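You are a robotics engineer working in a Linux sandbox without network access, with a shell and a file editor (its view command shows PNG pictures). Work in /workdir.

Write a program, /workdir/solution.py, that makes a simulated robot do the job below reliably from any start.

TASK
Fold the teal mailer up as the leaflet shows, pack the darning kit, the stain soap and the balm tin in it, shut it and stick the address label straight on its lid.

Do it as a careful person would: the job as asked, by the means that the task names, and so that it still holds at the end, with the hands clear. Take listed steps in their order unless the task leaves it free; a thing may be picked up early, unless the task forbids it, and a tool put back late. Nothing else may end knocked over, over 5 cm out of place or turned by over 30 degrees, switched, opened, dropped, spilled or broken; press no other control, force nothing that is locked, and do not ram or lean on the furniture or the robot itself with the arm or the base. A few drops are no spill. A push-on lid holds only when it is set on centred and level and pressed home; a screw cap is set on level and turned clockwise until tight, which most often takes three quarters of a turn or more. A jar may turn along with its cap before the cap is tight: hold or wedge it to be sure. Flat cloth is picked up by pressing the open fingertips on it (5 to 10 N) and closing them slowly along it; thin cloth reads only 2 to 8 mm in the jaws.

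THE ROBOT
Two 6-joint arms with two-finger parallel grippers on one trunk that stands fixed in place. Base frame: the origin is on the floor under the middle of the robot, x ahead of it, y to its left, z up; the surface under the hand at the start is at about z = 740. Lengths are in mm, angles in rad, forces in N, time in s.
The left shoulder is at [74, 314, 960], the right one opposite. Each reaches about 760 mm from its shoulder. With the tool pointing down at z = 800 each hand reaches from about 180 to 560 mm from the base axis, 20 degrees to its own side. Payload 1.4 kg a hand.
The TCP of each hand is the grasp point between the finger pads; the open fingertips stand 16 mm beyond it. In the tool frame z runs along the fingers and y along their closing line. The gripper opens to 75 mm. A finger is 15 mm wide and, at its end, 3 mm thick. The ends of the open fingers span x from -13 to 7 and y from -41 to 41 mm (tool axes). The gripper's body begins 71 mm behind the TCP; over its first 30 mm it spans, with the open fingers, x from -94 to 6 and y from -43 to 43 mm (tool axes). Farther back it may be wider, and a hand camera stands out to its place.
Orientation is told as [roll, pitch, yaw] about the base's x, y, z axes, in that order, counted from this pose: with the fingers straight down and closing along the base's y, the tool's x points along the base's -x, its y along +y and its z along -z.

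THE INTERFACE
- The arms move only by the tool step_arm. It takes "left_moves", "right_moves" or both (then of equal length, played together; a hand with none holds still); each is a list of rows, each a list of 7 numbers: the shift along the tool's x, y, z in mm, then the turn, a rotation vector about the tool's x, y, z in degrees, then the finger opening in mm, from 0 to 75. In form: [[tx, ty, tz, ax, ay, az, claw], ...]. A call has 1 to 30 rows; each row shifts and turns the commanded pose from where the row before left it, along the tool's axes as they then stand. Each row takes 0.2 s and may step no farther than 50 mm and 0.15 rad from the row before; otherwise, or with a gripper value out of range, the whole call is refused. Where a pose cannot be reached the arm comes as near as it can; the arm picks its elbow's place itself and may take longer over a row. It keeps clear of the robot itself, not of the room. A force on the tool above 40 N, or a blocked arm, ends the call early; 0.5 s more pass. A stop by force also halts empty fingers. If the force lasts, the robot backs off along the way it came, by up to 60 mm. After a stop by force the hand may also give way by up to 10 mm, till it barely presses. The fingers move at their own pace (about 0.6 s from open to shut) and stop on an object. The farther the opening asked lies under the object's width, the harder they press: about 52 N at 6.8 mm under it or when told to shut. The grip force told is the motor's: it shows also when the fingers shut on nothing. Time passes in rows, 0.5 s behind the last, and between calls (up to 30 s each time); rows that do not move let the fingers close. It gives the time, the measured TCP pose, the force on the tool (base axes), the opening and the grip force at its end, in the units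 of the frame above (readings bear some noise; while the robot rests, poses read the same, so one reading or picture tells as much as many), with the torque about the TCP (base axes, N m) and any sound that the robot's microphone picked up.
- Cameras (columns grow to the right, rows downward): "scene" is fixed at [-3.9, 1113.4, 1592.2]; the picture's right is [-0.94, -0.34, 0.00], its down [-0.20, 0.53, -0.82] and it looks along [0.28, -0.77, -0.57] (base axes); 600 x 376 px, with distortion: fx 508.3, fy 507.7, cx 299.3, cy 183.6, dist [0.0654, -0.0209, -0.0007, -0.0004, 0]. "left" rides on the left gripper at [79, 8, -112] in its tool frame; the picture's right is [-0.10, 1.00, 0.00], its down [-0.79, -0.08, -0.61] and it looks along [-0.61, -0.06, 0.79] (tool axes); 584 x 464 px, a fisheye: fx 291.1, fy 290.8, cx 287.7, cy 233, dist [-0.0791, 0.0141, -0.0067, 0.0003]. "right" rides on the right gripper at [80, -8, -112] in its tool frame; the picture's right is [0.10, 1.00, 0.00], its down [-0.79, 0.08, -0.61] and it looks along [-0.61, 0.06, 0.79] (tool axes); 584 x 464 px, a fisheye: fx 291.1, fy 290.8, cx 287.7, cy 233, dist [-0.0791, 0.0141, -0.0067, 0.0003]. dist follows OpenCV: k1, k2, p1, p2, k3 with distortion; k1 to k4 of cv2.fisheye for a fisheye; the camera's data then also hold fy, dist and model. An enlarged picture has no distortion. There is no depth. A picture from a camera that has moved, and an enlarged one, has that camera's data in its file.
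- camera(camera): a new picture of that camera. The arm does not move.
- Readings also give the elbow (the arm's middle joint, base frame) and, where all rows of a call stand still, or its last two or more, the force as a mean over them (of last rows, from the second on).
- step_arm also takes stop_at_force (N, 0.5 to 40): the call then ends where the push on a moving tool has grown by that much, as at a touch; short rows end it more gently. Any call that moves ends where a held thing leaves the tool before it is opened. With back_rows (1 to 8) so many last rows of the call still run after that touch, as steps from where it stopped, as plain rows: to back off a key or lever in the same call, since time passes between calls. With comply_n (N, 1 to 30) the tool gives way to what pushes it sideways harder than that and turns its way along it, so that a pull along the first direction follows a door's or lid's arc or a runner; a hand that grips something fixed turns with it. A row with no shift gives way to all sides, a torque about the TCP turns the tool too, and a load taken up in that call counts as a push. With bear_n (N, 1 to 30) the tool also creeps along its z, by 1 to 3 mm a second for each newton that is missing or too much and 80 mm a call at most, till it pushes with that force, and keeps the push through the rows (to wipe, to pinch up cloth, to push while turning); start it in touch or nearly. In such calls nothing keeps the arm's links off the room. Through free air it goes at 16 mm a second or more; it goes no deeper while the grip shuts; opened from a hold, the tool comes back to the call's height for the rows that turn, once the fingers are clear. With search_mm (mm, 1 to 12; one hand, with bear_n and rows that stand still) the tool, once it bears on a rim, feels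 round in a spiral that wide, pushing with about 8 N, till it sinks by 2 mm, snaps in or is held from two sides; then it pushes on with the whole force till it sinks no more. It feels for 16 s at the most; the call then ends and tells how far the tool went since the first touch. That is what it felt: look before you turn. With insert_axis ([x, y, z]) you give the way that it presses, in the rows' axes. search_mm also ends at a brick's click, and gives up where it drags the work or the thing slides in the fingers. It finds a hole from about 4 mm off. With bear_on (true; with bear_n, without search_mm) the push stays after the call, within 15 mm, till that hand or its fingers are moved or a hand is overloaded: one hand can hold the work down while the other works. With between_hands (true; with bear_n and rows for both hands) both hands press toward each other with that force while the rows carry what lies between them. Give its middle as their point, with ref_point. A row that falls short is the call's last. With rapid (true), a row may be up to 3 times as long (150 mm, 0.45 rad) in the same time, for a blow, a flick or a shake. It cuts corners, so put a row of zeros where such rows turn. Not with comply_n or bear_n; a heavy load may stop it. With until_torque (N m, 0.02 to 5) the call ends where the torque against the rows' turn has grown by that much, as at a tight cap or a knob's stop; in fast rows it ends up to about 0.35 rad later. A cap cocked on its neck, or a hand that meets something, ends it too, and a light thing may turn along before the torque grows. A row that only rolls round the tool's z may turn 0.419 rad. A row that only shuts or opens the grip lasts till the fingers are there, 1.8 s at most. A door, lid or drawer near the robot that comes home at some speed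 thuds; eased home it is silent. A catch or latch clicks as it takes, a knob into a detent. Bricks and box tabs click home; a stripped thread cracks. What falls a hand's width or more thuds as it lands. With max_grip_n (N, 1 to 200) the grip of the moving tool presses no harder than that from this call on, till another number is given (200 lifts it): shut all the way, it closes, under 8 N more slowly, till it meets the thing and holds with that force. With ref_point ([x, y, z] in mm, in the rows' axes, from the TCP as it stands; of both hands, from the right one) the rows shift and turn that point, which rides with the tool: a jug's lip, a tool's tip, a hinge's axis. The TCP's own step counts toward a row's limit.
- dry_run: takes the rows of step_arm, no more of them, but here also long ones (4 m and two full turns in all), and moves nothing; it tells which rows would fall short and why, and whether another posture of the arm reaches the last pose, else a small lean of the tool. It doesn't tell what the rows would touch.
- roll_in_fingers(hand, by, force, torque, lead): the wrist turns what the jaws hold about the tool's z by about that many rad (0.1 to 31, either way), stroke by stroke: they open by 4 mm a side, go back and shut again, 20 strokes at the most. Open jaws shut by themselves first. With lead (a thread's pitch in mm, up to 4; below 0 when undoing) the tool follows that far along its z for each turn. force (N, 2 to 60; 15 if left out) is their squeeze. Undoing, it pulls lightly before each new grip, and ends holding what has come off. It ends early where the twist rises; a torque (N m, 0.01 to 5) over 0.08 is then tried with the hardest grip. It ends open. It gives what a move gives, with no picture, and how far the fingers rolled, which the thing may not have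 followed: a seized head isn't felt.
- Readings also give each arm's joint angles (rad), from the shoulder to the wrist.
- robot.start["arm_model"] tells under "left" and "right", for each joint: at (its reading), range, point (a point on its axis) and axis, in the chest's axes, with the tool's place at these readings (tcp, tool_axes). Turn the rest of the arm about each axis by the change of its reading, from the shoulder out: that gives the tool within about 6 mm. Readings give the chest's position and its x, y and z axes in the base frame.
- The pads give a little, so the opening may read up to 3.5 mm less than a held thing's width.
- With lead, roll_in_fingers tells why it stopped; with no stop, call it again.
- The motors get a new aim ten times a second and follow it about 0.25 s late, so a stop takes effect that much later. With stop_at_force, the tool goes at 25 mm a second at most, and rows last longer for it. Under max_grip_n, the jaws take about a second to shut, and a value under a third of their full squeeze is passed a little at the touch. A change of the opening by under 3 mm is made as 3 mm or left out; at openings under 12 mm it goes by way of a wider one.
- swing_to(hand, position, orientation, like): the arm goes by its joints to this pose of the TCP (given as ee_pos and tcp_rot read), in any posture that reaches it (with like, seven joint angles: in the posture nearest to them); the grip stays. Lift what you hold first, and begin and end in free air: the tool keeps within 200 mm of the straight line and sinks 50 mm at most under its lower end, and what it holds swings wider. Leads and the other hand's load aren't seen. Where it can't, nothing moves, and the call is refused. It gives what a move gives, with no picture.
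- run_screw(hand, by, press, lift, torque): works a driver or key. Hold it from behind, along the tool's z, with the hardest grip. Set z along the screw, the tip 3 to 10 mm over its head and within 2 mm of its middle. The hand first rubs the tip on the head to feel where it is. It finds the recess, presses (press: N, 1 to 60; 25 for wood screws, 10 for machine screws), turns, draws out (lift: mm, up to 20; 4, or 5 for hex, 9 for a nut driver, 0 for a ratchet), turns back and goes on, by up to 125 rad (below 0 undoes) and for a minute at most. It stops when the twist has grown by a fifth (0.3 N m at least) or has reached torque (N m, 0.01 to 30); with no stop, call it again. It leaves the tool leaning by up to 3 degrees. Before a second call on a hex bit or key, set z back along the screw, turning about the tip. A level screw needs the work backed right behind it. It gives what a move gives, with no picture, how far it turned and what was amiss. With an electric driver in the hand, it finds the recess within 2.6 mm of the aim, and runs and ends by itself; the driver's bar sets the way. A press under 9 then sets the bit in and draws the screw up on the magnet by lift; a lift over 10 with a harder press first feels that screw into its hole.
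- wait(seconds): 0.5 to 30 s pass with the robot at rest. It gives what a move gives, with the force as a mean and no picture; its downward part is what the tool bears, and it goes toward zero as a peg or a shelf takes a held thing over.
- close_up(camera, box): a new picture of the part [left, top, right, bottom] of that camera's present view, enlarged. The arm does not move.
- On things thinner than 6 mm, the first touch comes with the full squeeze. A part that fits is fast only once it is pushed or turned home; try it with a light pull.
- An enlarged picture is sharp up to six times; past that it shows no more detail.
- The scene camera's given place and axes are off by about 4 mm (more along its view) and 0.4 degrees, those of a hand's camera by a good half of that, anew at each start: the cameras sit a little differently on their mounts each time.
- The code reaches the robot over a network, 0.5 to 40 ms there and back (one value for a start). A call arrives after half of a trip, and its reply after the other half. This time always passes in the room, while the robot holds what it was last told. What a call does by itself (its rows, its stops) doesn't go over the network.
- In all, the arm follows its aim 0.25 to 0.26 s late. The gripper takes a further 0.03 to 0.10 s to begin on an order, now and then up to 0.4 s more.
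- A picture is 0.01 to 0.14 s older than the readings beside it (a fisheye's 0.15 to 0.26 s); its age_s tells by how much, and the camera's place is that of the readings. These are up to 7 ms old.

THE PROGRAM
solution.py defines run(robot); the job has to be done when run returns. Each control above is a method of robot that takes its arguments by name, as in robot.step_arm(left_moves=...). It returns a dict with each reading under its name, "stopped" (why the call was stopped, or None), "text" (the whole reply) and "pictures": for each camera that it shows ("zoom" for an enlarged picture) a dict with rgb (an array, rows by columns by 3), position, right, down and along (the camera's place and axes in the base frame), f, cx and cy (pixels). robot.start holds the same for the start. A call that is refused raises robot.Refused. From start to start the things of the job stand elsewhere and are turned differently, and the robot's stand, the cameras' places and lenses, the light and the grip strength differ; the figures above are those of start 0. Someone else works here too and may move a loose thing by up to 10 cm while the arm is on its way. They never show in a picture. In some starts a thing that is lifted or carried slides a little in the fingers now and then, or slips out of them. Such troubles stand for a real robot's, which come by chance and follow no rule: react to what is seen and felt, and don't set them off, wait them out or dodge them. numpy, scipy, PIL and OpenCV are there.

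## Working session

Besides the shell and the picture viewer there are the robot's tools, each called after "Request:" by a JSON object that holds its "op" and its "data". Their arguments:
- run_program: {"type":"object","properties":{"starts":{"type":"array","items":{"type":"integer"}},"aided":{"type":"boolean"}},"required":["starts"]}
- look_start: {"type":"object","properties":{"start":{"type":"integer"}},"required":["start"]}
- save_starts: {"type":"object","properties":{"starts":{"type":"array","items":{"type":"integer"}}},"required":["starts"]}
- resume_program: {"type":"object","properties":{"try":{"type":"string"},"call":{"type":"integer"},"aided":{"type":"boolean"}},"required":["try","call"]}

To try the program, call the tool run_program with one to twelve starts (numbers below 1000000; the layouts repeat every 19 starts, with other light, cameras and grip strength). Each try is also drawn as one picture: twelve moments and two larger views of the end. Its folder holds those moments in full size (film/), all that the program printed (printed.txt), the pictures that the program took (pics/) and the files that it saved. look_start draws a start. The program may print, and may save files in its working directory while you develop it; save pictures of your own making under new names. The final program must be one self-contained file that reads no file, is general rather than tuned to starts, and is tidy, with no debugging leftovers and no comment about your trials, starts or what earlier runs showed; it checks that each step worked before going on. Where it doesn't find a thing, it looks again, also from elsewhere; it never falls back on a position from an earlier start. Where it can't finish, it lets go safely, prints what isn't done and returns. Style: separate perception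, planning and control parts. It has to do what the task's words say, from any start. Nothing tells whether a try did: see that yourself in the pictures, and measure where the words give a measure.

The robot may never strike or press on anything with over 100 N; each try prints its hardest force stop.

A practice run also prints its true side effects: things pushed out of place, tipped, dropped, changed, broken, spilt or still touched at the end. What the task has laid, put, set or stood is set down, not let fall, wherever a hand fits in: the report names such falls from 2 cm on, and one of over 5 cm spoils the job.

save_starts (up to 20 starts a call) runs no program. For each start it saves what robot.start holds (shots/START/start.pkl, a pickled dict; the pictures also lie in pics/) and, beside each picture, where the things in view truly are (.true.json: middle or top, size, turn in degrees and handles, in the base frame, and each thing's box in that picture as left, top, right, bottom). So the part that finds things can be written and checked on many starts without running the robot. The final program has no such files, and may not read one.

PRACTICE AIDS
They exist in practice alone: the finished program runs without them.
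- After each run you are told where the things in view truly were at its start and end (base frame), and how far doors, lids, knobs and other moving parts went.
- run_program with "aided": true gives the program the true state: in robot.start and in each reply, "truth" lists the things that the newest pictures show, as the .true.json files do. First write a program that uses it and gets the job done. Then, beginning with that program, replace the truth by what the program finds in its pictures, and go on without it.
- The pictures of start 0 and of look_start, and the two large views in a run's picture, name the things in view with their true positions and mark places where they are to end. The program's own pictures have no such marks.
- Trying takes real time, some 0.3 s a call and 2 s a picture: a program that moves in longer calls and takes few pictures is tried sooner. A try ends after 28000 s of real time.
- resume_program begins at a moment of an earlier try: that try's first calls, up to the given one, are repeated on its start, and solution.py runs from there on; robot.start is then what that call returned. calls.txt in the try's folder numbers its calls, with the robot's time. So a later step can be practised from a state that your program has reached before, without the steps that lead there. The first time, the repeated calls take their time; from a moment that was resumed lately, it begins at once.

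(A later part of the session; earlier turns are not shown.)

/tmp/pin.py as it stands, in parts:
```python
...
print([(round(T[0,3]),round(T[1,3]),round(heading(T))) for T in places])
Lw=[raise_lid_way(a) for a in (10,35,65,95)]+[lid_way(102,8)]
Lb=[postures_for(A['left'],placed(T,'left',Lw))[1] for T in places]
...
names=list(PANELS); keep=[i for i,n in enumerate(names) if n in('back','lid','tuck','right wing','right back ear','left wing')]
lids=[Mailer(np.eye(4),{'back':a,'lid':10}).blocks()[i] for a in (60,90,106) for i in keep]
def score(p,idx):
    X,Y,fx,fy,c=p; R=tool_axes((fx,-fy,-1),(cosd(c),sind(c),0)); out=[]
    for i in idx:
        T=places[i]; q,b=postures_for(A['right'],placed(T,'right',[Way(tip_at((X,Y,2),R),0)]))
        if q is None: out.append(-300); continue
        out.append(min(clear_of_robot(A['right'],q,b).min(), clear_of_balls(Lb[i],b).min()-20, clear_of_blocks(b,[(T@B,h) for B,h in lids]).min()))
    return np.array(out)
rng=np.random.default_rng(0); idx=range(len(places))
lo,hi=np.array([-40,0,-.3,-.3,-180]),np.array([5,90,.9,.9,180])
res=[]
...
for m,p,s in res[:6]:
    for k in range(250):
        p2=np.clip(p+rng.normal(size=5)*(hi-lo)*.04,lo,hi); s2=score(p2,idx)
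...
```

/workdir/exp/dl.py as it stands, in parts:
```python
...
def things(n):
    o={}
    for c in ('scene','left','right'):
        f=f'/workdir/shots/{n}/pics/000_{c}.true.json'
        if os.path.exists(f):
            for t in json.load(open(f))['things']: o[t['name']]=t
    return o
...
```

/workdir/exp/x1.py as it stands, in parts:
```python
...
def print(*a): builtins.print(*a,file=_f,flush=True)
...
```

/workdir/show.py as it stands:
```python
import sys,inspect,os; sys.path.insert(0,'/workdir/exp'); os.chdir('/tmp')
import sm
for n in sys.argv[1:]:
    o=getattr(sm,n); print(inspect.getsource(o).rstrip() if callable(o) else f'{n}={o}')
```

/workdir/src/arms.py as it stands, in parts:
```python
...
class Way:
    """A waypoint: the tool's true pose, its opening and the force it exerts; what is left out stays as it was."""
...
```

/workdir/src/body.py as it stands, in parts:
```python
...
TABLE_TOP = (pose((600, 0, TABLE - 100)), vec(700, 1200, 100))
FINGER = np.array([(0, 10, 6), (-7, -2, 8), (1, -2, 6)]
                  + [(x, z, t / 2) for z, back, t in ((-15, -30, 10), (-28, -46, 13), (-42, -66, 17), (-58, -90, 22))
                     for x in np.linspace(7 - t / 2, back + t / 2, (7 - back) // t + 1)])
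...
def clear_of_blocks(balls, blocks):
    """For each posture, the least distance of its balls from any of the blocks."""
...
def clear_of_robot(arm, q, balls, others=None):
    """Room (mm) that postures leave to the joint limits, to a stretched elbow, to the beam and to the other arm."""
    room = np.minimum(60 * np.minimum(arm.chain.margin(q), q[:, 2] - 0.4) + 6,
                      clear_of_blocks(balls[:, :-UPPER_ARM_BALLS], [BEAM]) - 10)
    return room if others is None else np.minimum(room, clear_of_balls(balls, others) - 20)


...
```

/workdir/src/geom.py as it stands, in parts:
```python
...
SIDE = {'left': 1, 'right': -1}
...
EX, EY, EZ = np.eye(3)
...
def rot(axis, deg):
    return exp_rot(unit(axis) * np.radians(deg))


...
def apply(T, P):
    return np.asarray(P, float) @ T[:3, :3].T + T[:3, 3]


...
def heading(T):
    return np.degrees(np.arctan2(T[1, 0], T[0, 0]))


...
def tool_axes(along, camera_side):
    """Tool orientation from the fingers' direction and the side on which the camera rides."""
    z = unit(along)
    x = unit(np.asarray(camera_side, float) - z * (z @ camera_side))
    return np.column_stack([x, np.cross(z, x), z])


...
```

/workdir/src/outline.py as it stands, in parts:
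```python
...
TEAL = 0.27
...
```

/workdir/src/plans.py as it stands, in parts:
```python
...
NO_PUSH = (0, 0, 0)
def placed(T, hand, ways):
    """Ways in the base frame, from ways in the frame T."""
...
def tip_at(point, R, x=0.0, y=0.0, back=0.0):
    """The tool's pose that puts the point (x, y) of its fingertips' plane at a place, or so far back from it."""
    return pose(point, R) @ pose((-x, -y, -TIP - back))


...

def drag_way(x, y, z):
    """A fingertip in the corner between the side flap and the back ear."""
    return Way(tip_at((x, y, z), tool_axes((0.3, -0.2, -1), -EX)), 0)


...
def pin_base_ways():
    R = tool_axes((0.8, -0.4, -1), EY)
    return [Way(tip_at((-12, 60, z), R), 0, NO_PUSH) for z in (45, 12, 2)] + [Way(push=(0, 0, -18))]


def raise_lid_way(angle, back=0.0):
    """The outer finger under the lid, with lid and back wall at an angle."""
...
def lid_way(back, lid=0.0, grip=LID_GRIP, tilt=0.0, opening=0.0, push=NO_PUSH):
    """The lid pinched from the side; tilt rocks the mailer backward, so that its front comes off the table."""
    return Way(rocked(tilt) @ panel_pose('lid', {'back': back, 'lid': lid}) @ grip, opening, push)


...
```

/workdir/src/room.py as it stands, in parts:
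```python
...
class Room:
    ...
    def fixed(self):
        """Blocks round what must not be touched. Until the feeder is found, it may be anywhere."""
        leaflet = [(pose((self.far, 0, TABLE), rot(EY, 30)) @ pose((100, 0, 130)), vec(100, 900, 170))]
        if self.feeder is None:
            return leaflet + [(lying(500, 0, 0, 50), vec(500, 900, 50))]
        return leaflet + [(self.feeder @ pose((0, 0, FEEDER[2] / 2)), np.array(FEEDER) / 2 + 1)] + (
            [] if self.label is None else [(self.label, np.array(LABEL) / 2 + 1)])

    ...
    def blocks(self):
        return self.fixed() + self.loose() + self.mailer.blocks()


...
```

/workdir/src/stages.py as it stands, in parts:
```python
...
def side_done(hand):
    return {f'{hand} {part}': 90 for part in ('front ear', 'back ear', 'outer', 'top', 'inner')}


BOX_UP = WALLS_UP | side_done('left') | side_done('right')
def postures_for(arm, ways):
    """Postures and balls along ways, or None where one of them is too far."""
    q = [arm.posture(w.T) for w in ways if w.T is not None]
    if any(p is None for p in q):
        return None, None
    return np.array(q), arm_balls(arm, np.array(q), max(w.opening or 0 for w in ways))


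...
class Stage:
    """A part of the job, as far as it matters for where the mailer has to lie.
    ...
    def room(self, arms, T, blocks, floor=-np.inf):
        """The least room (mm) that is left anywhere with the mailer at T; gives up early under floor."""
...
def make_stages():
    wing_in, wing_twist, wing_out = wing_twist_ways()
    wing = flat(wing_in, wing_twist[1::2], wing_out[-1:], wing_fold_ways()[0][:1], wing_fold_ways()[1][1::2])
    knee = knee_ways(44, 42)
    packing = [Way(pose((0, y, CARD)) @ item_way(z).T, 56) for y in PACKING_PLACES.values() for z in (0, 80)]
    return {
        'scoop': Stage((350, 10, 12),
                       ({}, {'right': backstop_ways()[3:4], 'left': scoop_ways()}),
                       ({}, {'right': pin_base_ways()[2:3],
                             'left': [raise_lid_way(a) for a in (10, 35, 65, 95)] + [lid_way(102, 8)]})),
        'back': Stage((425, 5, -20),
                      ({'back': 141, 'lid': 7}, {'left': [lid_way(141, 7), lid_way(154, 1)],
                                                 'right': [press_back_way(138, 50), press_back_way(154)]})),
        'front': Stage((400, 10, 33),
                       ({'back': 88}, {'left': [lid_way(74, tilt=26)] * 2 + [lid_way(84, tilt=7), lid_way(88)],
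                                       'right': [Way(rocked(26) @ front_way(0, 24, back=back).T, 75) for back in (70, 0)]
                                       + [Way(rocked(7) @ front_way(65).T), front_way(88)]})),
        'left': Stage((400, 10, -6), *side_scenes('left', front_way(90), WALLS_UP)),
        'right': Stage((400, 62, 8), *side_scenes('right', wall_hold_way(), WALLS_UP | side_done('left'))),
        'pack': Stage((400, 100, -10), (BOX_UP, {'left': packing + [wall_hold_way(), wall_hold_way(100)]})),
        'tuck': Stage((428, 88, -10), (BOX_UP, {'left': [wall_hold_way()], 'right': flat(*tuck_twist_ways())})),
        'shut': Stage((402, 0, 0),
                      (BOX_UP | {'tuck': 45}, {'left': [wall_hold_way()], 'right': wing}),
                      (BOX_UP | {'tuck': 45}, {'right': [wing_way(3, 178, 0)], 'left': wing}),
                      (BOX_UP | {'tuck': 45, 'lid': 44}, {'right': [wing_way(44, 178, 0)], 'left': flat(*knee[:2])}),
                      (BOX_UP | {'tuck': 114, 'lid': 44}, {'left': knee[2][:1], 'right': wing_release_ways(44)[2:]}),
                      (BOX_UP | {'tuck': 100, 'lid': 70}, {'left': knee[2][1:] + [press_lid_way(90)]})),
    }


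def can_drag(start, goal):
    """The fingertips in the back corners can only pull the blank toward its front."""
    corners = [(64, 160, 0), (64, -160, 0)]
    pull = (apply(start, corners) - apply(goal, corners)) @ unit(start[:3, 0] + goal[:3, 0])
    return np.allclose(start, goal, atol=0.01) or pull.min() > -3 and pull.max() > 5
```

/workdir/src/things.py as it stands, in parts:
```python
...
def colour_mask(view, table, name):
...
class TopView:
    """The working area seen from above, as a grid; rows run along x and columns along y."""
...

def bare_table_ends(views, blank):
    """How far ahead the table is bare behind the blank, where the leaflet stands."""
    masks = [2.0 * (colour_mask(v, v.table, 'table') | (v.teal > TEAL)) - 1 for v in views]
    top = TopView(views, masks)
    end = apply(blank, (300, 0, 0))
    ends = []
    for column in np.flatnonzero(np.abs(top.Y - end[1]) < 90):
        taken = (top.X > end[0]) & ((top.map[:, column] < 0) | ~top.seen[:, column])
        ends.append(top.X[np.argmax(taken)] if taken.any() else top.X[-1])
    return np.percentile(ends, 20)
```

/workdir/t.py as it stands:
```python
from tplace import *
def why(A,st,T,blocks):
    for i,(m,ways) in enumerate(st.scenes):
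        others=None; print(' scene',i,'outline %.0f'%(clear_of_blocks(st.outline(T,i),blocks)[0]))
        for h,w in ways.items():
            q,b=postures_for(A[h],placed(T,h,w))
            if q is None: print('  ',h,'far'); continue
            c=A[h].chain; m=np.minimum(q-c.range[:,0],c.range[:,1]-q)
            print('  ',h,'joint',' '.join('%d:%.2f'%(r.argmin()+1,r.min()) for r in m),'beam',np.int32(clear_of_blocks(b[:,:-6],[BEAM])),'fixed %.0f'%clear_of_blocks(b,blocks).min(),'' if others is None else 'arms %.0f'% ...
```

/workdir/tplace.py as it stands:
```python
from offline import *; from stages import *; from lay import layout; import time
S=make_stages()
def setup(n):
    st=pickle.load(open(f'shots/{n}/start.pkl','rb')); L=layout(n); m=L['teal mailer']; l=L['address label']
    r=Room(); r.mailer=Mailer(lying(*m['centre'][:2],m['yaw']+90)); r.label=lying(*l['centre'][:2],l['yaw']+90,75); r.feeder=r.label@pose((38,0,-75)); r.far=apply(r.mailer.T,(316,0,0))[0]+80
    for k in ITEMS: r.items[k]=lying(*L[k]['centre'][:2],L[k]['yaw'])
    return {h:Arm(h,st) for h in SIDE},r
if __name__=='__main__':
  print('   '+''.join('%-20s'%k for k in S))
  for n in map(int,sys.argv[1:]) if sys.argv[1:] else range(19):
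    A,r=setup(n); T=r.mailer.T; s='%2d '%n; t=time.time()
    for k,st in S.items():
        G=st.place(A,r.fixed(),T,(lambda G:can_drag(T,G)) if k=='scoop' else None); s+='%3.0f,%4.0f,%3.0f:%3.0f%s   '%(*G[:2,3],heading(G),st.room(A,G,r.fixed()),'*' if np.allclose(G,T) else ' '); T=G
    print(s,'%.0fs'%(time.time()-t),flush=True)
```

```bash
cd /workdir && python3 - <<'E'
s=open('/tmp/pin.py').read()
s=s.replace("lo,hi=np.array([-40,0,-.3,-.3,-180]),np.array([5,90,.9,.9,180])","print(score((-12,60,.8,.4,90),idx))\nlo,hi=np.array([-35,30,-.3,-.3,-180]),np.array([5,98,.9,1.2,180])")
s=s.replace("for a in (60,90,106) for i in keep","for a in (60,90,102) for i in keep").replace("'lid':10}).blocks()[i]","'lid':8}).blocks()[i]").replace("range(250)","range(500)")
open('/tmp/pin.py','w').write(s)
E
time python3 /tmp/pin.py
```

```text
[(302, 48, 3), (234, -29, -12), (240, -27, -4), (304, -39, -15), (261, 33, 25), (269, 0, -15), (350, 10, 12), (300, 60, 5)]
[-25.5 -69.9 -69.9 -39.8 -30.8 -65.   18.6 -24.6]
[-7.98, 98.0, -0.18, 0.96, -106.91] [1.8 1.8 1.8 1.8 1.8 1.8 1.8 1.8]
[-13.71, 98.0, -0.22, 1.03, -107.83] [4.2 4.2 4.2 4.2 4.2 4.2 4.2 4.2]
[-24.72, 72.88, -0.3, 0.88, -106.66] [4.4 4.2 4.4 4.4 4.4 3.3 4.4 4.4]
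[-0.04, 95.24, 0.06, 0.93, -180.0] [-9.2 -9.2 -9.2 -9.2 -9.2 -9.2 -9.2 -9.2]
[-5.71, 98.0, -0.07, 1.2, -167.34] [-8.4 -8.4 -8.4 -8.4 -8.4 -8.4 -8.4 -8.4]
[4.05, 98.0, 0.11, 0.96, 170.42] [-7.7 -7.7 -7.7 -7.7 -7.7 -7.7 -7.7 -7.7]
real	0m45.830s
user	0m45.764s
sys	0m0.059s
```

```bash
cd /workdir && python3 - <<'E'
s=open('/tmp/pin.py').read()
s=s.replace("for a in (60,90,102) for i in keep","for a in (50,70,84) for i in keep").replace("(10,35,65,95)]+[lid_way(102,8)]","(10,35,65,82)]+[lid_way(84,7)]")
s=s.replace("out.append(min(","out.append(min(clear_of_blocks(b[:,np.r_[3:len(FINGER),len(FINGER)+3:b.shape[1]]],[TABLE_TOP]).min()+4,")
s=s.replace("np.array([5,98,.9,1.2,180])","np.array([25,98,.9,1.2,180])")
open('/tmp/pin.py','w').write(s)
E
time python3 /tmp/pin.py
```

```text
[(302, 48, 3), (234, -29, -12), (240, -27, -4), (304, -39, -15), (261, 33, 25), (269, 0, -15), (350, 10, 12), (300, 60, 5)]
[-25.5 -69.9 -69.9 -39.8 -30.8 -65.   18.6 -24.6]
[1.07, 57.96, 0.12, 0.05, 76.38] [14.8  8.3 12.2 16.   8.5 20.3  9.3 14.9]
[6.52, 60.2, 0.48, -0.28, -169.68] [ 9.7  8.9 10.3 10.3 10.3 10.3 10.3  9.7]
[3.64, 91.36, 0.16, -0.16, 79.99] [10.2  8.4 11.9 12.4  9.7 17.4 10.4 10.3]
[-13.98, 47.91, 0.03, 0.1, 80.62] [11.   5.8  8.5 12.   4.9 15.7  5.7 11.2]
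[1.01, 61.24, 0.11, 0.01, 74.74] [10.3  9.4 11.8 12.3  8.6 17.2  9.3 10.4]
[11.13, 41.27, 0.17, 0.1, 73.57] [ 9.5  8.9 11.3 11.8 10.8 16.7 11.5  9.6]
real	0m47.179s
user	0m47.128s
sys	0m0.078s
```

```bash
cd /workdir && grep -n "^def " exp/st.py exp/sc.py exp/sh.py | cut -c1-150; ./show.py scoop2 drag s_scoop s_raise 2>&1 | head -70
```

```text
exp/st.py:2:def mark(x,name): print('== %s t=%.1f'%(name,x.reply['time_s']),tstr(x.truth))
exp/st.py:3:def look(x,P=(0,0,40),r=260):
exp/st.py:9:def slot(M,phi,opening=35,h=0):
exp/st.py:14:def press(x,h,M,p,R,force=16):
exp/st.py:16:def unpress(x,h,d=(0,0,50)):
exp/st.py:18:def scoop2(x,M,say,depth=16,t0=12,lift=19,rdepth=14):
exp/st.py:32:def s_wing(x,G=pose((350,10,740),rot(EZ,12))):
exp/st.py:35:def s_press(x):
exp/st.py:39:def lidgrip(M,B,phi,opening=0,out=0,b=33):
exp/st.py:43:def s_back(x,G=pose((435,15,740),rot(EZ,-8))):
exp/st.py:51:def fgrip(M,F,r=32,e=0,opening=None,out=0,b=30,Y=-60):
exp/st.py:54:def s_front(x,G=pose((400,10,740),rot(EZ,33))):
exp/st.py:60:def s_front2(x,G=pose((400,10,740),rot(EZ,33))):
exp/st.py:73:def s_hold(x,G=pose((395,0,740),rot(EZ,-5))):
exp/st.py:79:def s_ears(x,h='left',end=150):
exp/st.py:89:def s_scoop(x,h='left',X0=-10):
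exp/st.py:92:def s_roll(x,h='left',X0=-10):
exp/st.py:99:def other(h): return 'left' if h=='right' else 'right'
exp/st.py:100:def s_present(x,h='left',X0=-10,tilt=9,pivot=159):
exp/st.py:110:def s_over(x,G=pose((415,45,740),rot(EZ,4))):
exp/st.py:121:def s_ears2(x,h='right',end=165,F=78):
exp/st.py:137:def sweep(x,h,name,M,end=170,hold=15):
exp/st.py:148:def s_both(x,grip=12):
exp/st.py:154:def s_pull(x,h='right'):
exp/sc.py:3:def hold(G,B,force=0):
exp/sc.py:6:def c_front(x,G=pose((400,10,740),rot(EZ,33))):
exp/sc.py:14:def c_over(x,G=pose((400,10,740),rot(EZ,33)),hold_s=15):
exp/sc.py:21:def held(x):
exp/sc.py:25:def hold2(G,g,B,force=0): return Way(G@hinge((64,0,1.5),EY,-B)@g,push=G[:3,:3]@vec(-cosd(B),0,-sind(B))*force)
exp/sc.py:26:def c_place(x,G=pose((405,68,740),rot(EZ,-3))):
exp/sc.py:30:def sweep2(x,h,name,M,end=165,hold=10):
exp/sc.py:41:def c_ears(x,h='right'):
exp/sc.py:44:def rollway(M,h,o,i,t,w,X=-10,r=42,fw=10,yaw=0,f=0):
exp/sc.py:49:def c_present(x,h='right',tilt=9,pivot=200,z=25):
exp/sc.py:56:def c_roll(x,h='right'):
exp/sc.py:63:def c_lock(x,h='right'):
exp/sc.py:69:def a_hold(x,G=pose((400,10,740),rot(EZ,-6))):
exp/sc.py:75:def wg(h,*a,**k): return mirror(other(h),wallgrip(*a,**k))
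exp/sc.py:76:def a_release(x,h):
exp/sc.py:78:def a_wall(x,h,G):
exp/sc.py:82:def eargrip(h,B,X0=24,z=24,pitch=33,out=0,Y=100): return hinge((64,0,1.5),EY,90-B)@mirror(h,bothears(pitch,z,X0,Y))@pose((0,0,-out))
exp/sc.py:83:def a_ear(x,h):
exp/sc.py:87:def r_raise(x,h,fw=24):
exp/sc.py:92:def tipway(M,h,o,i,t,w,X=-25,r=42,fw=10,yaw=-70,f=0,off=5):
exp/sc.py:95:def sounds(x): return [l for l in x.reply['text'].split('\n') if 'sound' in l or 'click' in l]
exp/sc.py:96:def r_roll(x,h):
exp/sc.py:102:def r_pinch(x,h):
exp/sc.py:109:def p_roll(x,h,X=-10,fw=20):
exp/sh.py:2:def bgrip(h,B,r=55,Y=86,b=32,out=0,up=0):
exp/sh.py:4:def finger(h,o,i,t,w,X=-25,r=46,fw=25,yaw=0,off=3):
exp/sh.py:7:def fway(M,h,o,i,t,w,f=0,**k):
exp/sh.py:10:def known(x,n,d):
exp/sh.py:12:def h_place(x,G=GH):
exp/sh.py:18:def h_grip(x):
exp/sh.py:22:def h_over(x,hold_s=12):
exp/sh.py:29:def h_ears(x,h):
exp/sh.py:32:def h_free(x,h):
exp/sh.py:34:def h_front(x,h,G,F=80):
exp/sh.py:38:def h_back(x):
exp/sh.py:42:def h_roll(x,h,yaw=0,X=-20):
exp/sh.py:50:def d_roll(x,h,psi=42,X=-30):
bash: line 663: ./show.py: Permission denied
```

```bash
cd /workdir && sed -n 9,50p exp/st.py | cut -c1-260; sed -n 100,109p exp/st.py | cut -c1-260; sed -n 3,5p exp/sc.py; sed -n 49,55p exp/sc.py | cut -c1-260;  sed -n 87,91p exp/sc.py | cut -c1-260; sed -n 137,147p exp/st.py | cut -c1-260; sed -n 42,49p exp/sh.py | cut -c1-260; grep -rn "def drag" -A12 exp/*.py | cut -c1-260 | head -20
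```

```text
def slot(M,phi,opening=35,h=0):
    L=M@hinge((64,0,1.5),EY,-phi)
    b=np.interp(phi,[0,30,90,130],[-12,-12,28,33]); e=np.interp(phi,[0,70,100,130],[32,10,0,-15])
    R=rot(EZ,-b)@rot(EX,e-90)@tool_axes((0,0,-1),(-1,0,0))@rot(EZ,-max(phi-100,0)*.9)
    return Way(L@pose((np.interp(phi,[10,60],[197,194]),np.interp(phi,[10,20],[115,76]),-1.5-np.interp(phi,[10,20],[32,14])*np.tan(np.radians(max(e,0)))+h),R)@pose((0,-opening/2,-16)),opening)
def press(x,h,M,p,R,force=16):
    x.go(h,[Way(tip(M,(*p,45),R),0)]); x.go(h,[tip(M,(*p,12),R),tip(M,(*p,2),R),Way(push=(0,0,-force))],speed=70,rest=1)
def unpress(x,h,d=(0,0,50)):
    x.go(h,[Way(push=(0,0,0)),shifted(x[h].aim,d)])
def scoop2(x,M,say,depth=16,t0=12,lift=19,rdepth=14):
    """left wing, right hand blocks the right wing"""
    E=M@pose((197,150,0)); R0=tool_axes((0,0,-1),(-1,0,0)); P=(-6,37.5,16)
    def w(Y,z,t,tw=0,yaw=10): return at(E,'left',(6,Y,z),rot(EZ,-yaw)@rot(EX,-t)@rot(EY,-tw)@R0,P)
    def b(Y,z): return tip(M,(203,-150-Y,z),rot(EX,5)@rot(EY,-22)@R0,(7,3,16))
    x.move(left=Way(w(18,35,t0),75),right=Way(b(18,35),0),rest=1); x.move(left=w(13,8,t0),right=b(13,8))
    x.move(left=w(13,-5,t0),right=b(13,-5),speed=50)
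    x.move(left=w(-depth,-3,t0),right=b(-rdepth,-3),speed=50); say('in')
    x.go('left',w(-depth,lift,t0),speed=50); say('lift')
    x.go('left',w(-depth,lift,t0,32),speed=50); say('twist')
    x.go('left',w(-depth,lift,56,32),speed=50); say('tilt')
    x.go('left',w(-32,lift-7,58,10,-12),speed=50); say('slide')
    x.go('right',[b(13,5),b(13,40)])

def s_wing(x,G=pose((350,10,740),rot(EZ,12))):
    drag(x,G); x.pic('scene',[290,170,400,260]); M=x.M()
    scoop2(x,M,lambda t:None); mark(x,'scooped')
def s_press(x):
    x.pic('scene',[200,150,400,330]); M=x.M()
    press(x,'right',M,(-12,-60),tool_axes((.8,.4,-1),(0,-1,0)),18); mark(x,'wing')

def lidgrip(M,B,phi,opening=0,out=0,b=33):
    L=M@hinge((64,0,1.5),EY,-B)@hinge((132.5,0,1.5),EY,B-phi)
    return Way(L@pose((194,76,0),rot(EZ,-b)@rot(EX,-90)@tool_axes((0,0,-1),(-1,0,0)))@pose((0,0,-16-out)),opening)
G0=pose((420,10,740),rot(EZ,27))
def s_back(x,G=pose((435,15,740),rot(EZ,-8))):
    M=x.M()
    x.go('left',[slot(M,p) for p in (10,20,35,50,65,80,95)]+[lidgrip(M,95,102,30),lidgrip(M,102,110,0)],rest=3); x.say('grip','left',M); x.clear('grip',M,back=102,lid=8)
    unpress(x,'right',(-20,-60,25)); x.go('right',shifted(x['right'].aim,(0,-130,40)))
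    x.goal=G; x.go('left',[lidgrip(G,112,120),lidgrip(G,126,135),lidgrip(G,141,150),Way(push=(0,0,-3))],speed=60,turn=20,rest=2); x.say('over','left',G)
    x.clear('over',G,back=140,lid=9); look(x,(0,0,60)); x.take(x.robot.wait(seconds=30)); x.say('held','left',G)
    x.go('left',[Way(push=(0,0,0)),lidgrip(G,120,125),lidgrip(G,100,102)],rest=2); x.say('up','left',G); mark(x,'back done')
from clear import lean
def s_present(x,h='left',X0=-10,tilt=9,pivot=159):
    M=x.M(); o=other(h); A=x[o].aim; s=side(h)
    def u(Y,z): return Way(M@mirror(h,tip(np.eye(4),(X0,Y,z),rot(EZ,15)@rot(EX,-55)@rot(EY,-10)@tool_axes((0,0,-1),(-1,0,0)),(0,37.5,16))),75)
    x.go(h,[u(290,50),u(265,14)])
    x.go(o,[Way(push=(0,0,0)),M@hinge((0,-s*pivot,0),EX,s*tilt)@inv(M)@A],rest=2,turn=15); x.say('rolled',o,M); look(x,(0,120,40),200); print('height',cz(x,h[0]+'i'))
    x.go(h,u(200,12),rest=1,speed=80); x.say('under',h,M)
    x.go(o,[A,Way(push=(0,0,-14))],rest=1,turn=15); x.say('back',o,M); mark(x,'presented')

from gen import backear,frontpush,bothears,NAT
RPRESS=lean(18,-27,190)
def hold(G,B,force=0):
    """left hand on the lid, pushing along the back wall"""
    return Way(lidgrip(G,B,B).T,push=G[:3,:3]@vec(-cosd(B),0,-sind(B))*force)
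def c_present(x,h='right',tilt=9,pivot=200,z=25):
    M=x.M(); o=other(h); A=x[o].aim; s=side(h); push=x[o].push
    def u(Y,z): return Way(M@mirror(h,tip(np.eye(4),(-10,Y,z),rot(EZ,15)@rot(EX,-52)@rot(EY,-10)@NAT,(0,37.5,16))),75)
    x.go(h,[u(270,100),u(258,z)])
    x.go(o,[Way(push=(0,0,0)),M@hinge((0,-s*pivot,0),EX,s*tilt)@inv(M)@A],rest=2,turn=15); x.say('rolled',o,M); look(x,(0,s*120,40),200); print('height',cz(x,h[0]+'i'))
    x.go(h,u(198,z),rest=1,speed=80); x.say('under',h,M)
    x.go(o,[A,Way(push=push)],rest=1,turn=15); x.say('back',o,M); mark(x,'presented')
def r_raise(x,h,fw=24):
    M=x.M()
    def r(*a,**k): return rollway(M,h,*a,**k)
    x.go(h,[r(22,0,55,75,-12,27,fw=10,f=2),r(36,0,55,75,-14,25,fw=12,f=3),r(55,0,44,75,-22,30,fw=fw,f=2),r(72,0,32,75,-25,35,fw=fw,f=2),r(92,0,24,75,-25,35,fw=fw,f=2)],speed=70,rest=2); x.say('raised',h,M)
    x.go(h,[r(70,0,35,75,-25,40,fw=fw),r(45,0,48,75,-25,45,fw=fw),r(36,0,50,75,-25,110,fw=10)],speed=110,rest=1); mark(x,'raised')
def sweep(x,h,name,M,end=170,hold=15):
    if name=='front':
        def e(a,**k): return M@mirror(h,ear(-1,a,lean(10,-40,160),**k))
        A0=[e(-45,rho=90,z=90),e(-45,rho=75,z=30),e(-45,rho=54)]
    else:
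        def e(a,**k): return M@mirror(h,backear(a,52,28,0,15,**k))
        A0=[e(30,rho=120,z=60),e(-18,rho=100,z=25),e(-32,rho=52)]
    x.go(h,[Way(A0[0],0)]+A0[1:],rest=1); x.fold()
    x.go(h,[e(a) for a in (-10,20,50,75,100,125,145,end)],speed=70,rest=2); x.say(name+' ear',h,M)
    x.take(x.robot.wait(seconds=hold))
    x.go(h,[e(135),e(110),e(85),e(70,off=15),e(70,rho=60,off=70,z=70)],speed=100,rest=2); look(x,(0,0,40),200); mark(x,name+' ear')
def h_roll(x,h,yaw=0,X=-20):
    look(x,(0,side(h)*80,60),200); M=x.M()
    def r(o,i,t,w,f=0,**k): return fway(M,h,o,i,t,w,f,**{'X':X,**k})
    for P in ([r(34,0,42,0,r=95,fw=15),r(36,0,42,0,r=42,fw=15)],[r(55,0,36,0,2,r=42,fw=20),r(75,0,25,0,2,r=44),r(92,0,15,0,2)],[r(90,30,12,0,4,r=48),r(90,65,8,0,4,r=48)],[r(90,75,0,70,4,r=48,off=2,yaw=yaw)],[r(90,100,-3,66,4,r=48,off=1,yaw=yaw)],[r(90,130,-3,5
        x.go(h,P,speed=70,rest=2); x.say('roll',h,M); print('   ',sounds(x)) if sounds(x) else 0
    look(x,(0,side(h)*80,60),160); mark(x,'pinched')
    x.go(h,Way(push=(0,0,-15)),rest=2); x.say('down',h,M); print('   ',sounds(x))
    x.go(h,[Way(push=(0,0,0)),Way(opening=40)],rest=3); look(x,(0,side(h)*80,60),160); mark(x,'open')
exp/x1.py:70:def drag(x,G):
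exp/x1.py-71-    if FAKE: x.goal=pose((436,37,740),rot(EZ,-14))
exp/x1.py-72-    M=x.M()
exp/x1.py-73-    RR=tool_axes((0.3,.2,-1),(-1,0,0)); RL=tool_axes((0.3,-.2,-1),(-1,0,0))
exp/x1.py-74-    def both(M,z,X=84,Y=170,**k): x.move(right=Way(tip(M,(X,-Y,z),RR),0),left=Way(tip(M,(X,Y,z),RL),0),**k)
exp/x1.py-75-    both(M,90);both(M,15,rest=1);both(M,-3,rest=1,speed=40);both(M,-3,70,163,speed=40)
exp/x1.py-76-    both(G,-3,62,162,speed=60,turn=15,rest=2); x.say('drag','left',G)
exp/x1.py-77-    both(G,50,90,170); x.goal=G
exp/x1.py-78-def side(h): return 1 if h=='left' else -1
exp/x1.py-79-def mir(h,R,p=None):
exp/x1.py-80-    S=np.diag([1.,side(h),1]); return S@R@S
exp/x1.py-81-def at(M,h,p,R,point=(0,0,TIP)):
exp/x1.py-82-    s=vec(1,side(h),1); return M@pose(s*p,mir(h,R))@pose(-s*point)
```

```bash
cd /workdir && python3 - <<'E'
import re
s=open('src/plans.py').read()
s=s.replace('''    R = tool_axes((0.8, -0.4, -1), EY)
    return [Way(tip_at((-12, 60, z), R), 0, NO_PUSH) for z in (45, 12, 2)]''','''    R = tool_axes((0.12, -0.05, -1), (0.24, 0.97, 0))
    return [Way(tip_at((0, 58, z), R), 0, NO_PUSH) for z in (45, 12, 2)]''')
s=s.replace('''def drag_way(x, y, z):
    """A fingertip in the corner between the side flap and the back ear."""
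    return Way(tip_at((x, y, z), tool_axes((0.3, -0.2, -1), -EX)), 0)
''','''def drag_ways():
    """A fingertip goes down into the corner between the side flap and the back ear, pulls there, and leaves."""
    R = tool_axes((0.3, -0.2, -1), -EX)
    points = (84, 172, 60), (84, 172, 15), (84, 172, -3), (70, 163, -3), (62, 162, -3), (80, 170, 0), (90, 172, 50)
    return [Way(tip_at(p, R), 0) for p in points]
''')
open('src/plans.py','w').write(s)
s=open('src/stages.py').read()
s=s.replace("[raise_lid_way(a) for a in (10, 35, 65, 95)] + [lid_way(102, 8)]","[raise_lid_way(a) for a in (10, 35, 65, 80)] + [lid_way(82, 8)]")
s=s.replace("""    return {
        'scoop'""","""    return {
        'drag': Stage((0, 0, 0), ({}, {hand: drag_ways()[::2] for hand in SIDE})),
        'scoop'""")
open('src/stages.py','w').write(s)
s=open('src/things.py').read()
i=s.index('def bare_table_ends')
s=s[:i]+'''def bare_table(views):
    """A top view whose map tells where there is nothing but the table or the blank on it."""
    top = TopView(views, [2.0 * (colour_mask(v, v.table, 'table') | (v.teal > TEAL)) - 1 for v in views])
    top.map = cv2.morphologyEx(np.uint8((top.map > 0) & top.seen), cv2.MORPH_CLOSE, np.ones((7, 7), np.uint8))
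    return top


def leaflet_foot(table, blank):
    """How far ahead the table is bare behind the blank, where the leaflet stands."""
    end = apply(blank, [(316, 67, 0), (316, -67, 0)])
    ahead = table.X > end[:, 0].max() + 10
    taken = table.map[ahead][:, np.abs(table.Y - end[:, 1].mean()) < 150] == 0
    return np.percentile(np.where(taken.any(0), table.X[ahead][taken.argmax(0)], table.X[-1]), 35)
'''
open('src/things.py','w').write(s)
s=open('tplace.py').read()
s=s.replace("for k,st in S.items():\n","for k,st in S.items():\n        if k=='drag': s+='%3.0f,%4.0f,%3.0f:%3.0f    '%(*T[:2,3],heading(T),st.room(A,T,r.fixed())); continue\n")
s=s.replace("(lambda G:can_drag(T,G))","(lambda G:np.allclose(T,G,atol=.01) or can_drag(T,G) and S['drag'].room(A,G,r.fixed())>0)")
open('tplace.py','w').write(s)
E
nproc; for n in $(seq 0 18); do python3 tplace.py $n | tail -1 > /tmp/tp$n & (( n%4==3 )) && wait; done; wait; for n in $(seq 0 18); do cat /tmp/tp$n; done
```

```text
2
 0 302,  48,  3: 46    301,  12,  5: 19    425,   5,-20: 22    400,  10, 33: 15    400,  10, -6: 15    406,  61, 12: 14    400, 100,-10: 39    428,  88,-10: 17    402,   0,  0: 17     6s
 1 378,  95,  9: 51    350,  10, 12: 25    425,   5,-20: 22    400,  10, 33: 15    400,  10, -6: 15    399,  65, 13: 14    400, 100,-10: 39    428,  88,-10: 17    402,   0,  0: 17     5s
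 2 359, -86,-20: 40    316,  13,  2: 18    425,   5,-20: 22    400,  10, 33: 15    400,  10, -6: 15    401,  66, 13: 14    400, 100,-10: 39    428,  88,-10: 17    402,   0,  0: 17     6s
 3 234, -29,-12:-13    234, -29,-12:  7*   425,   5,-20: 22    400,  10, 33: 15    400,  10, -6: 15    390,  38, 10: 13    400, 100,-10: 39    428,  88,-10: 17    402,   0,  0: 17     5s
 4 416,  38, 23: 17    350,  10, 12: 25    425,   5,-20: 22    382,  17, 31: 21    396,  22, -6: 17    366,  93, 14:  9    400, 100,-10: 39    428,  88,-10: 17    402,   0,  0: 17     10s
 5 240, -27, -4:  6    240, -27, -4: 11*   425,   5,-20: 22    400,  10, 33: 15    400,  10, -6: 15    383,  70, 14: 12    400, 100,-10: 39    428,  88,-10: 17    402,   0,  0: 17     6s
 6 407,  39,-19: 41    331,   9,  8: 22    425,   5,-20: 22    400,  10, 33: 15    400,  10, -6: 16    400,  66, 13: 14    400, 100,-10: 39    428,  88,-10: 17    402,   0,  0: 17     8s
 7 406,  30, 20:-12    350,  11, 13: 22    425,   5,-20: 22    361,  21, 22: 16    400,  10, -6: 16    365, 158, 16:  4    400, 100,-10: 39    428,  88,-10: 18    402,   0,  0: 17     10s
 8 375,  11,-17: 43    321,  12,  3: 19    425,   5,-20: 22    400,  10, 33: 15    400,  10, -6: 15    378,  92, 16: 12    400, 100,-10: 39    428,  88,-10: 17    402,   0,  0: 17     7s
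 9 436,  37,-14: 43    350,  10, 12: 25    425,   5,-20: 22    400,  10, 33: 15    400,  10, -6: 15    396,  65, 13: 14    400, 100,-10: 39    428,  88,-10: 17    402,   0,  0: 17     6s
10 355,-101, 13: -3    328,  11, 11: 23    425,   5,-20: 22    400,  10, 33: 15    400,  10, -6: 15    401,  66, 13: 14    400, 100,-10: 39    428,  88,-10: 17    402,   0,  0: 17     7s
11 428, -69, 14:  8    350,  10, 12: 25    425,   5,-20: 22    400,  10, 33: 15    400,  10, -6: 16    406,  61, 12: 14    400, 100,-10: 39    428,  88,-10: 17    402,   0,  0: 17     5s
12 419, -77, 21: 28    350,  10, 12: 25    425,   5,-20: 22    400,  10, 33: 15    400,  10, -6: 15    401,  66, 13: 14    400, 100,-10: 39    428,  88,-10: 17    402,   0,  0: 17     5s
13 304, -39,-15: 33    290,  21, -5: 19    425,   5,-20: 22    400,  10, 33: 15    400,  10, -6: 15    406,  61, 12: 14    400, 100,-10: 39    428,  88,-10: 17    402,   0,  0: 17     7s
14 366,-116, 28: 32    289,   5, 19: 14    425,   5,-20: 22    400,  10, 33: 15    400,  10, -6: 15    401,  66, 13: 14    400, 100,-10: 39    428,  88,-10: 17    402,   0,  0: 17     6s
15 394, -38,  9: 51    350,  10, 12: 25    425,   5,-20: 22    400,  10, 33: 15    400,  10, -6: 15    406,  61, 12: 14    400, 100,-10: 39    428,  88,-10: 17    402,   0,  0: 17     5s
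16 356, 133,-19: 41    284,  26,  2: 16    425,   5,-20: 22    366,   7, 22: 14    400,  10, -6: 15    366, 158, 17:  6    400, 100,-10: 39    428,  88,-10: 17    402,   0,  0: 17     6s
17 261,  33, 25:-25    261,  33, 25:  2*   424,  10,-21: 14    365,  75, 27: 28    388,  23, -8: 15    385, 133, 14:  6    400, 100,-10: 39    428,  88,-10: 17    402,   0,  0: 17     8s
18 269,   0,-15:  3    265,  30,-11: 20    425,   5,-20: 22    400,  10, 33: 15    400,  10, -6: 16    400,  66, 13: 14    400, 100,-10: 39    428,  88,-10: 17    402,   0,  0: 17     5s
```

```bash
cd /workdir && cat > /tmp/a.py <<'E'
import sys; sys.path.insert(0,'/workdir')
from t import *
for n in (7,10,11,4,18,3,17,5):
    A,r=setup(n); out=[]
    for f,i in ((.3,.2),(.3,0),(.3,-.2),(.1,.2),(.1,0),(.1,-.2),(.45,0)):
        R=tool_axes((f,-i,-1),-EX)
        W=[Way(tip_at(p,R),0) for p in ((84,172,60),(84,172,-3),(62,162,-3))]
        out.append([round(Stage((0,0,0),({},{h:W})).room(A,r.mailer.T,[b for b in r.fixed()])) for h in SIDE])
    print(n,out)
A,r=setup(7); why(A,S['drag'],r.mailer.T,r.fixed())
E
python3 /tmp/a.py
```

```text
7 [[-12, -12], [-12, -12], [-12, -12], [-12, -300], [-12, -300], [-12, -300], [-12, -12]]
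10 [[-3, -3], [-3, -3], [-3, -3], [-3, -3], [-3, -3], [-3, -3], [-3, -3]]
11 [[8, 8], [8, 8], [8, 8], [8, 8], [8, 8], [8, 8], [8, 8]]
4 [[23, 22], [23, 23], [23, 22], [23, -300], [23, -300], [23, -300], [23, 23]]
18 [[45, 3], [45, 6], [45, 11], [45, 13], [45, 19], [45, 25], [45, 5]]
3 [[47, -13], [42, -10], [39, -6], [48, -12], [48, -8], [48, -3], [38, -21]]
17 [[-25, 35], [-17, 35], [-9, 35], [-22, 35], [-14, 35], [-3, 35], [-28, 35]]
5 [[28, 6], [26, 6], [25, 8], [44, 18], [42, 19], [41, 22], [24, 8]]
 scene 0 outline -6
   left joint 3:1.00 3:0.94 3:0.87 3:1.01 beam [144 145 128 149] fixed 303 
   right joint 4:0.67 4:0.84 4:0.94 4:0.67 beam [193 184 193 189] fixed -2 arms 276
```

```bash
cd /workdir && cat > /tmp/a.py <<'E'
import sys; sys.path.insert(0,'/workdir')
from t import *
for n in (7,10,11,4,16,5):
    A,r=setup(n); out=[]
    for f,i,c in ((.3,.2,0),(.3,0,0),(.3,-.2,0),(.3,0,30),(.3,0,-30)):
        R=tool_axes((f,-i,-1),rot(EZ,c)@-EX)
        W=[Way(tip_at(p,R),0) for p in ((84,172,60),(84,172,-3),(62,162,-3))]
        q,b=postures_for(A['right'],placed(r.mailer.T,'right',W))
        out.append((np.int32(clear_of_blocks(b,r.fixed())).tolist(),round(clear_of_robot(A['right'],q,b).min())))
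    print(n,out)
E
python3 /tmp/a.py; python3 lay.py
```

```text
7 [([33, -1, 6], 40), ([39, 12, 24], 41), ([42, 30, 43], 38), ([35, 7, 12], 45), ([39, 21, 30], 44)]
10 [([73, 32, 32], 63), ([84, 50, 51], 66), ([90, 69, 70], 67), ([81, 41, 41], 66), ([74, 22, 42], 67)]
11 [([93, 59, 56], 49), ([105, 76, 73], 52), ([118, 92, 89], 53), ([123, 99, 92], 53), ([88, 49, 46], 54)]
4 [([83, 48, 54], 22), ([101, 68, 74], 25), ([105, 88, 95], 22), ([87, 44, 50], 30), ([86, 45, 61], 30)]
16 [([126, 105, 129], 67), ([132, 110, 133], 58), ([136, 115, 139], 41), ([133, 112, 135], 35), ([150, 124, 147], 55)]
5 [([91, 49, 69], 6), ([102, 70, 88], 6), ([111, 85, 106], 8), ([85, 53, 76], 16), ([118, 98, 118], 11)]
```

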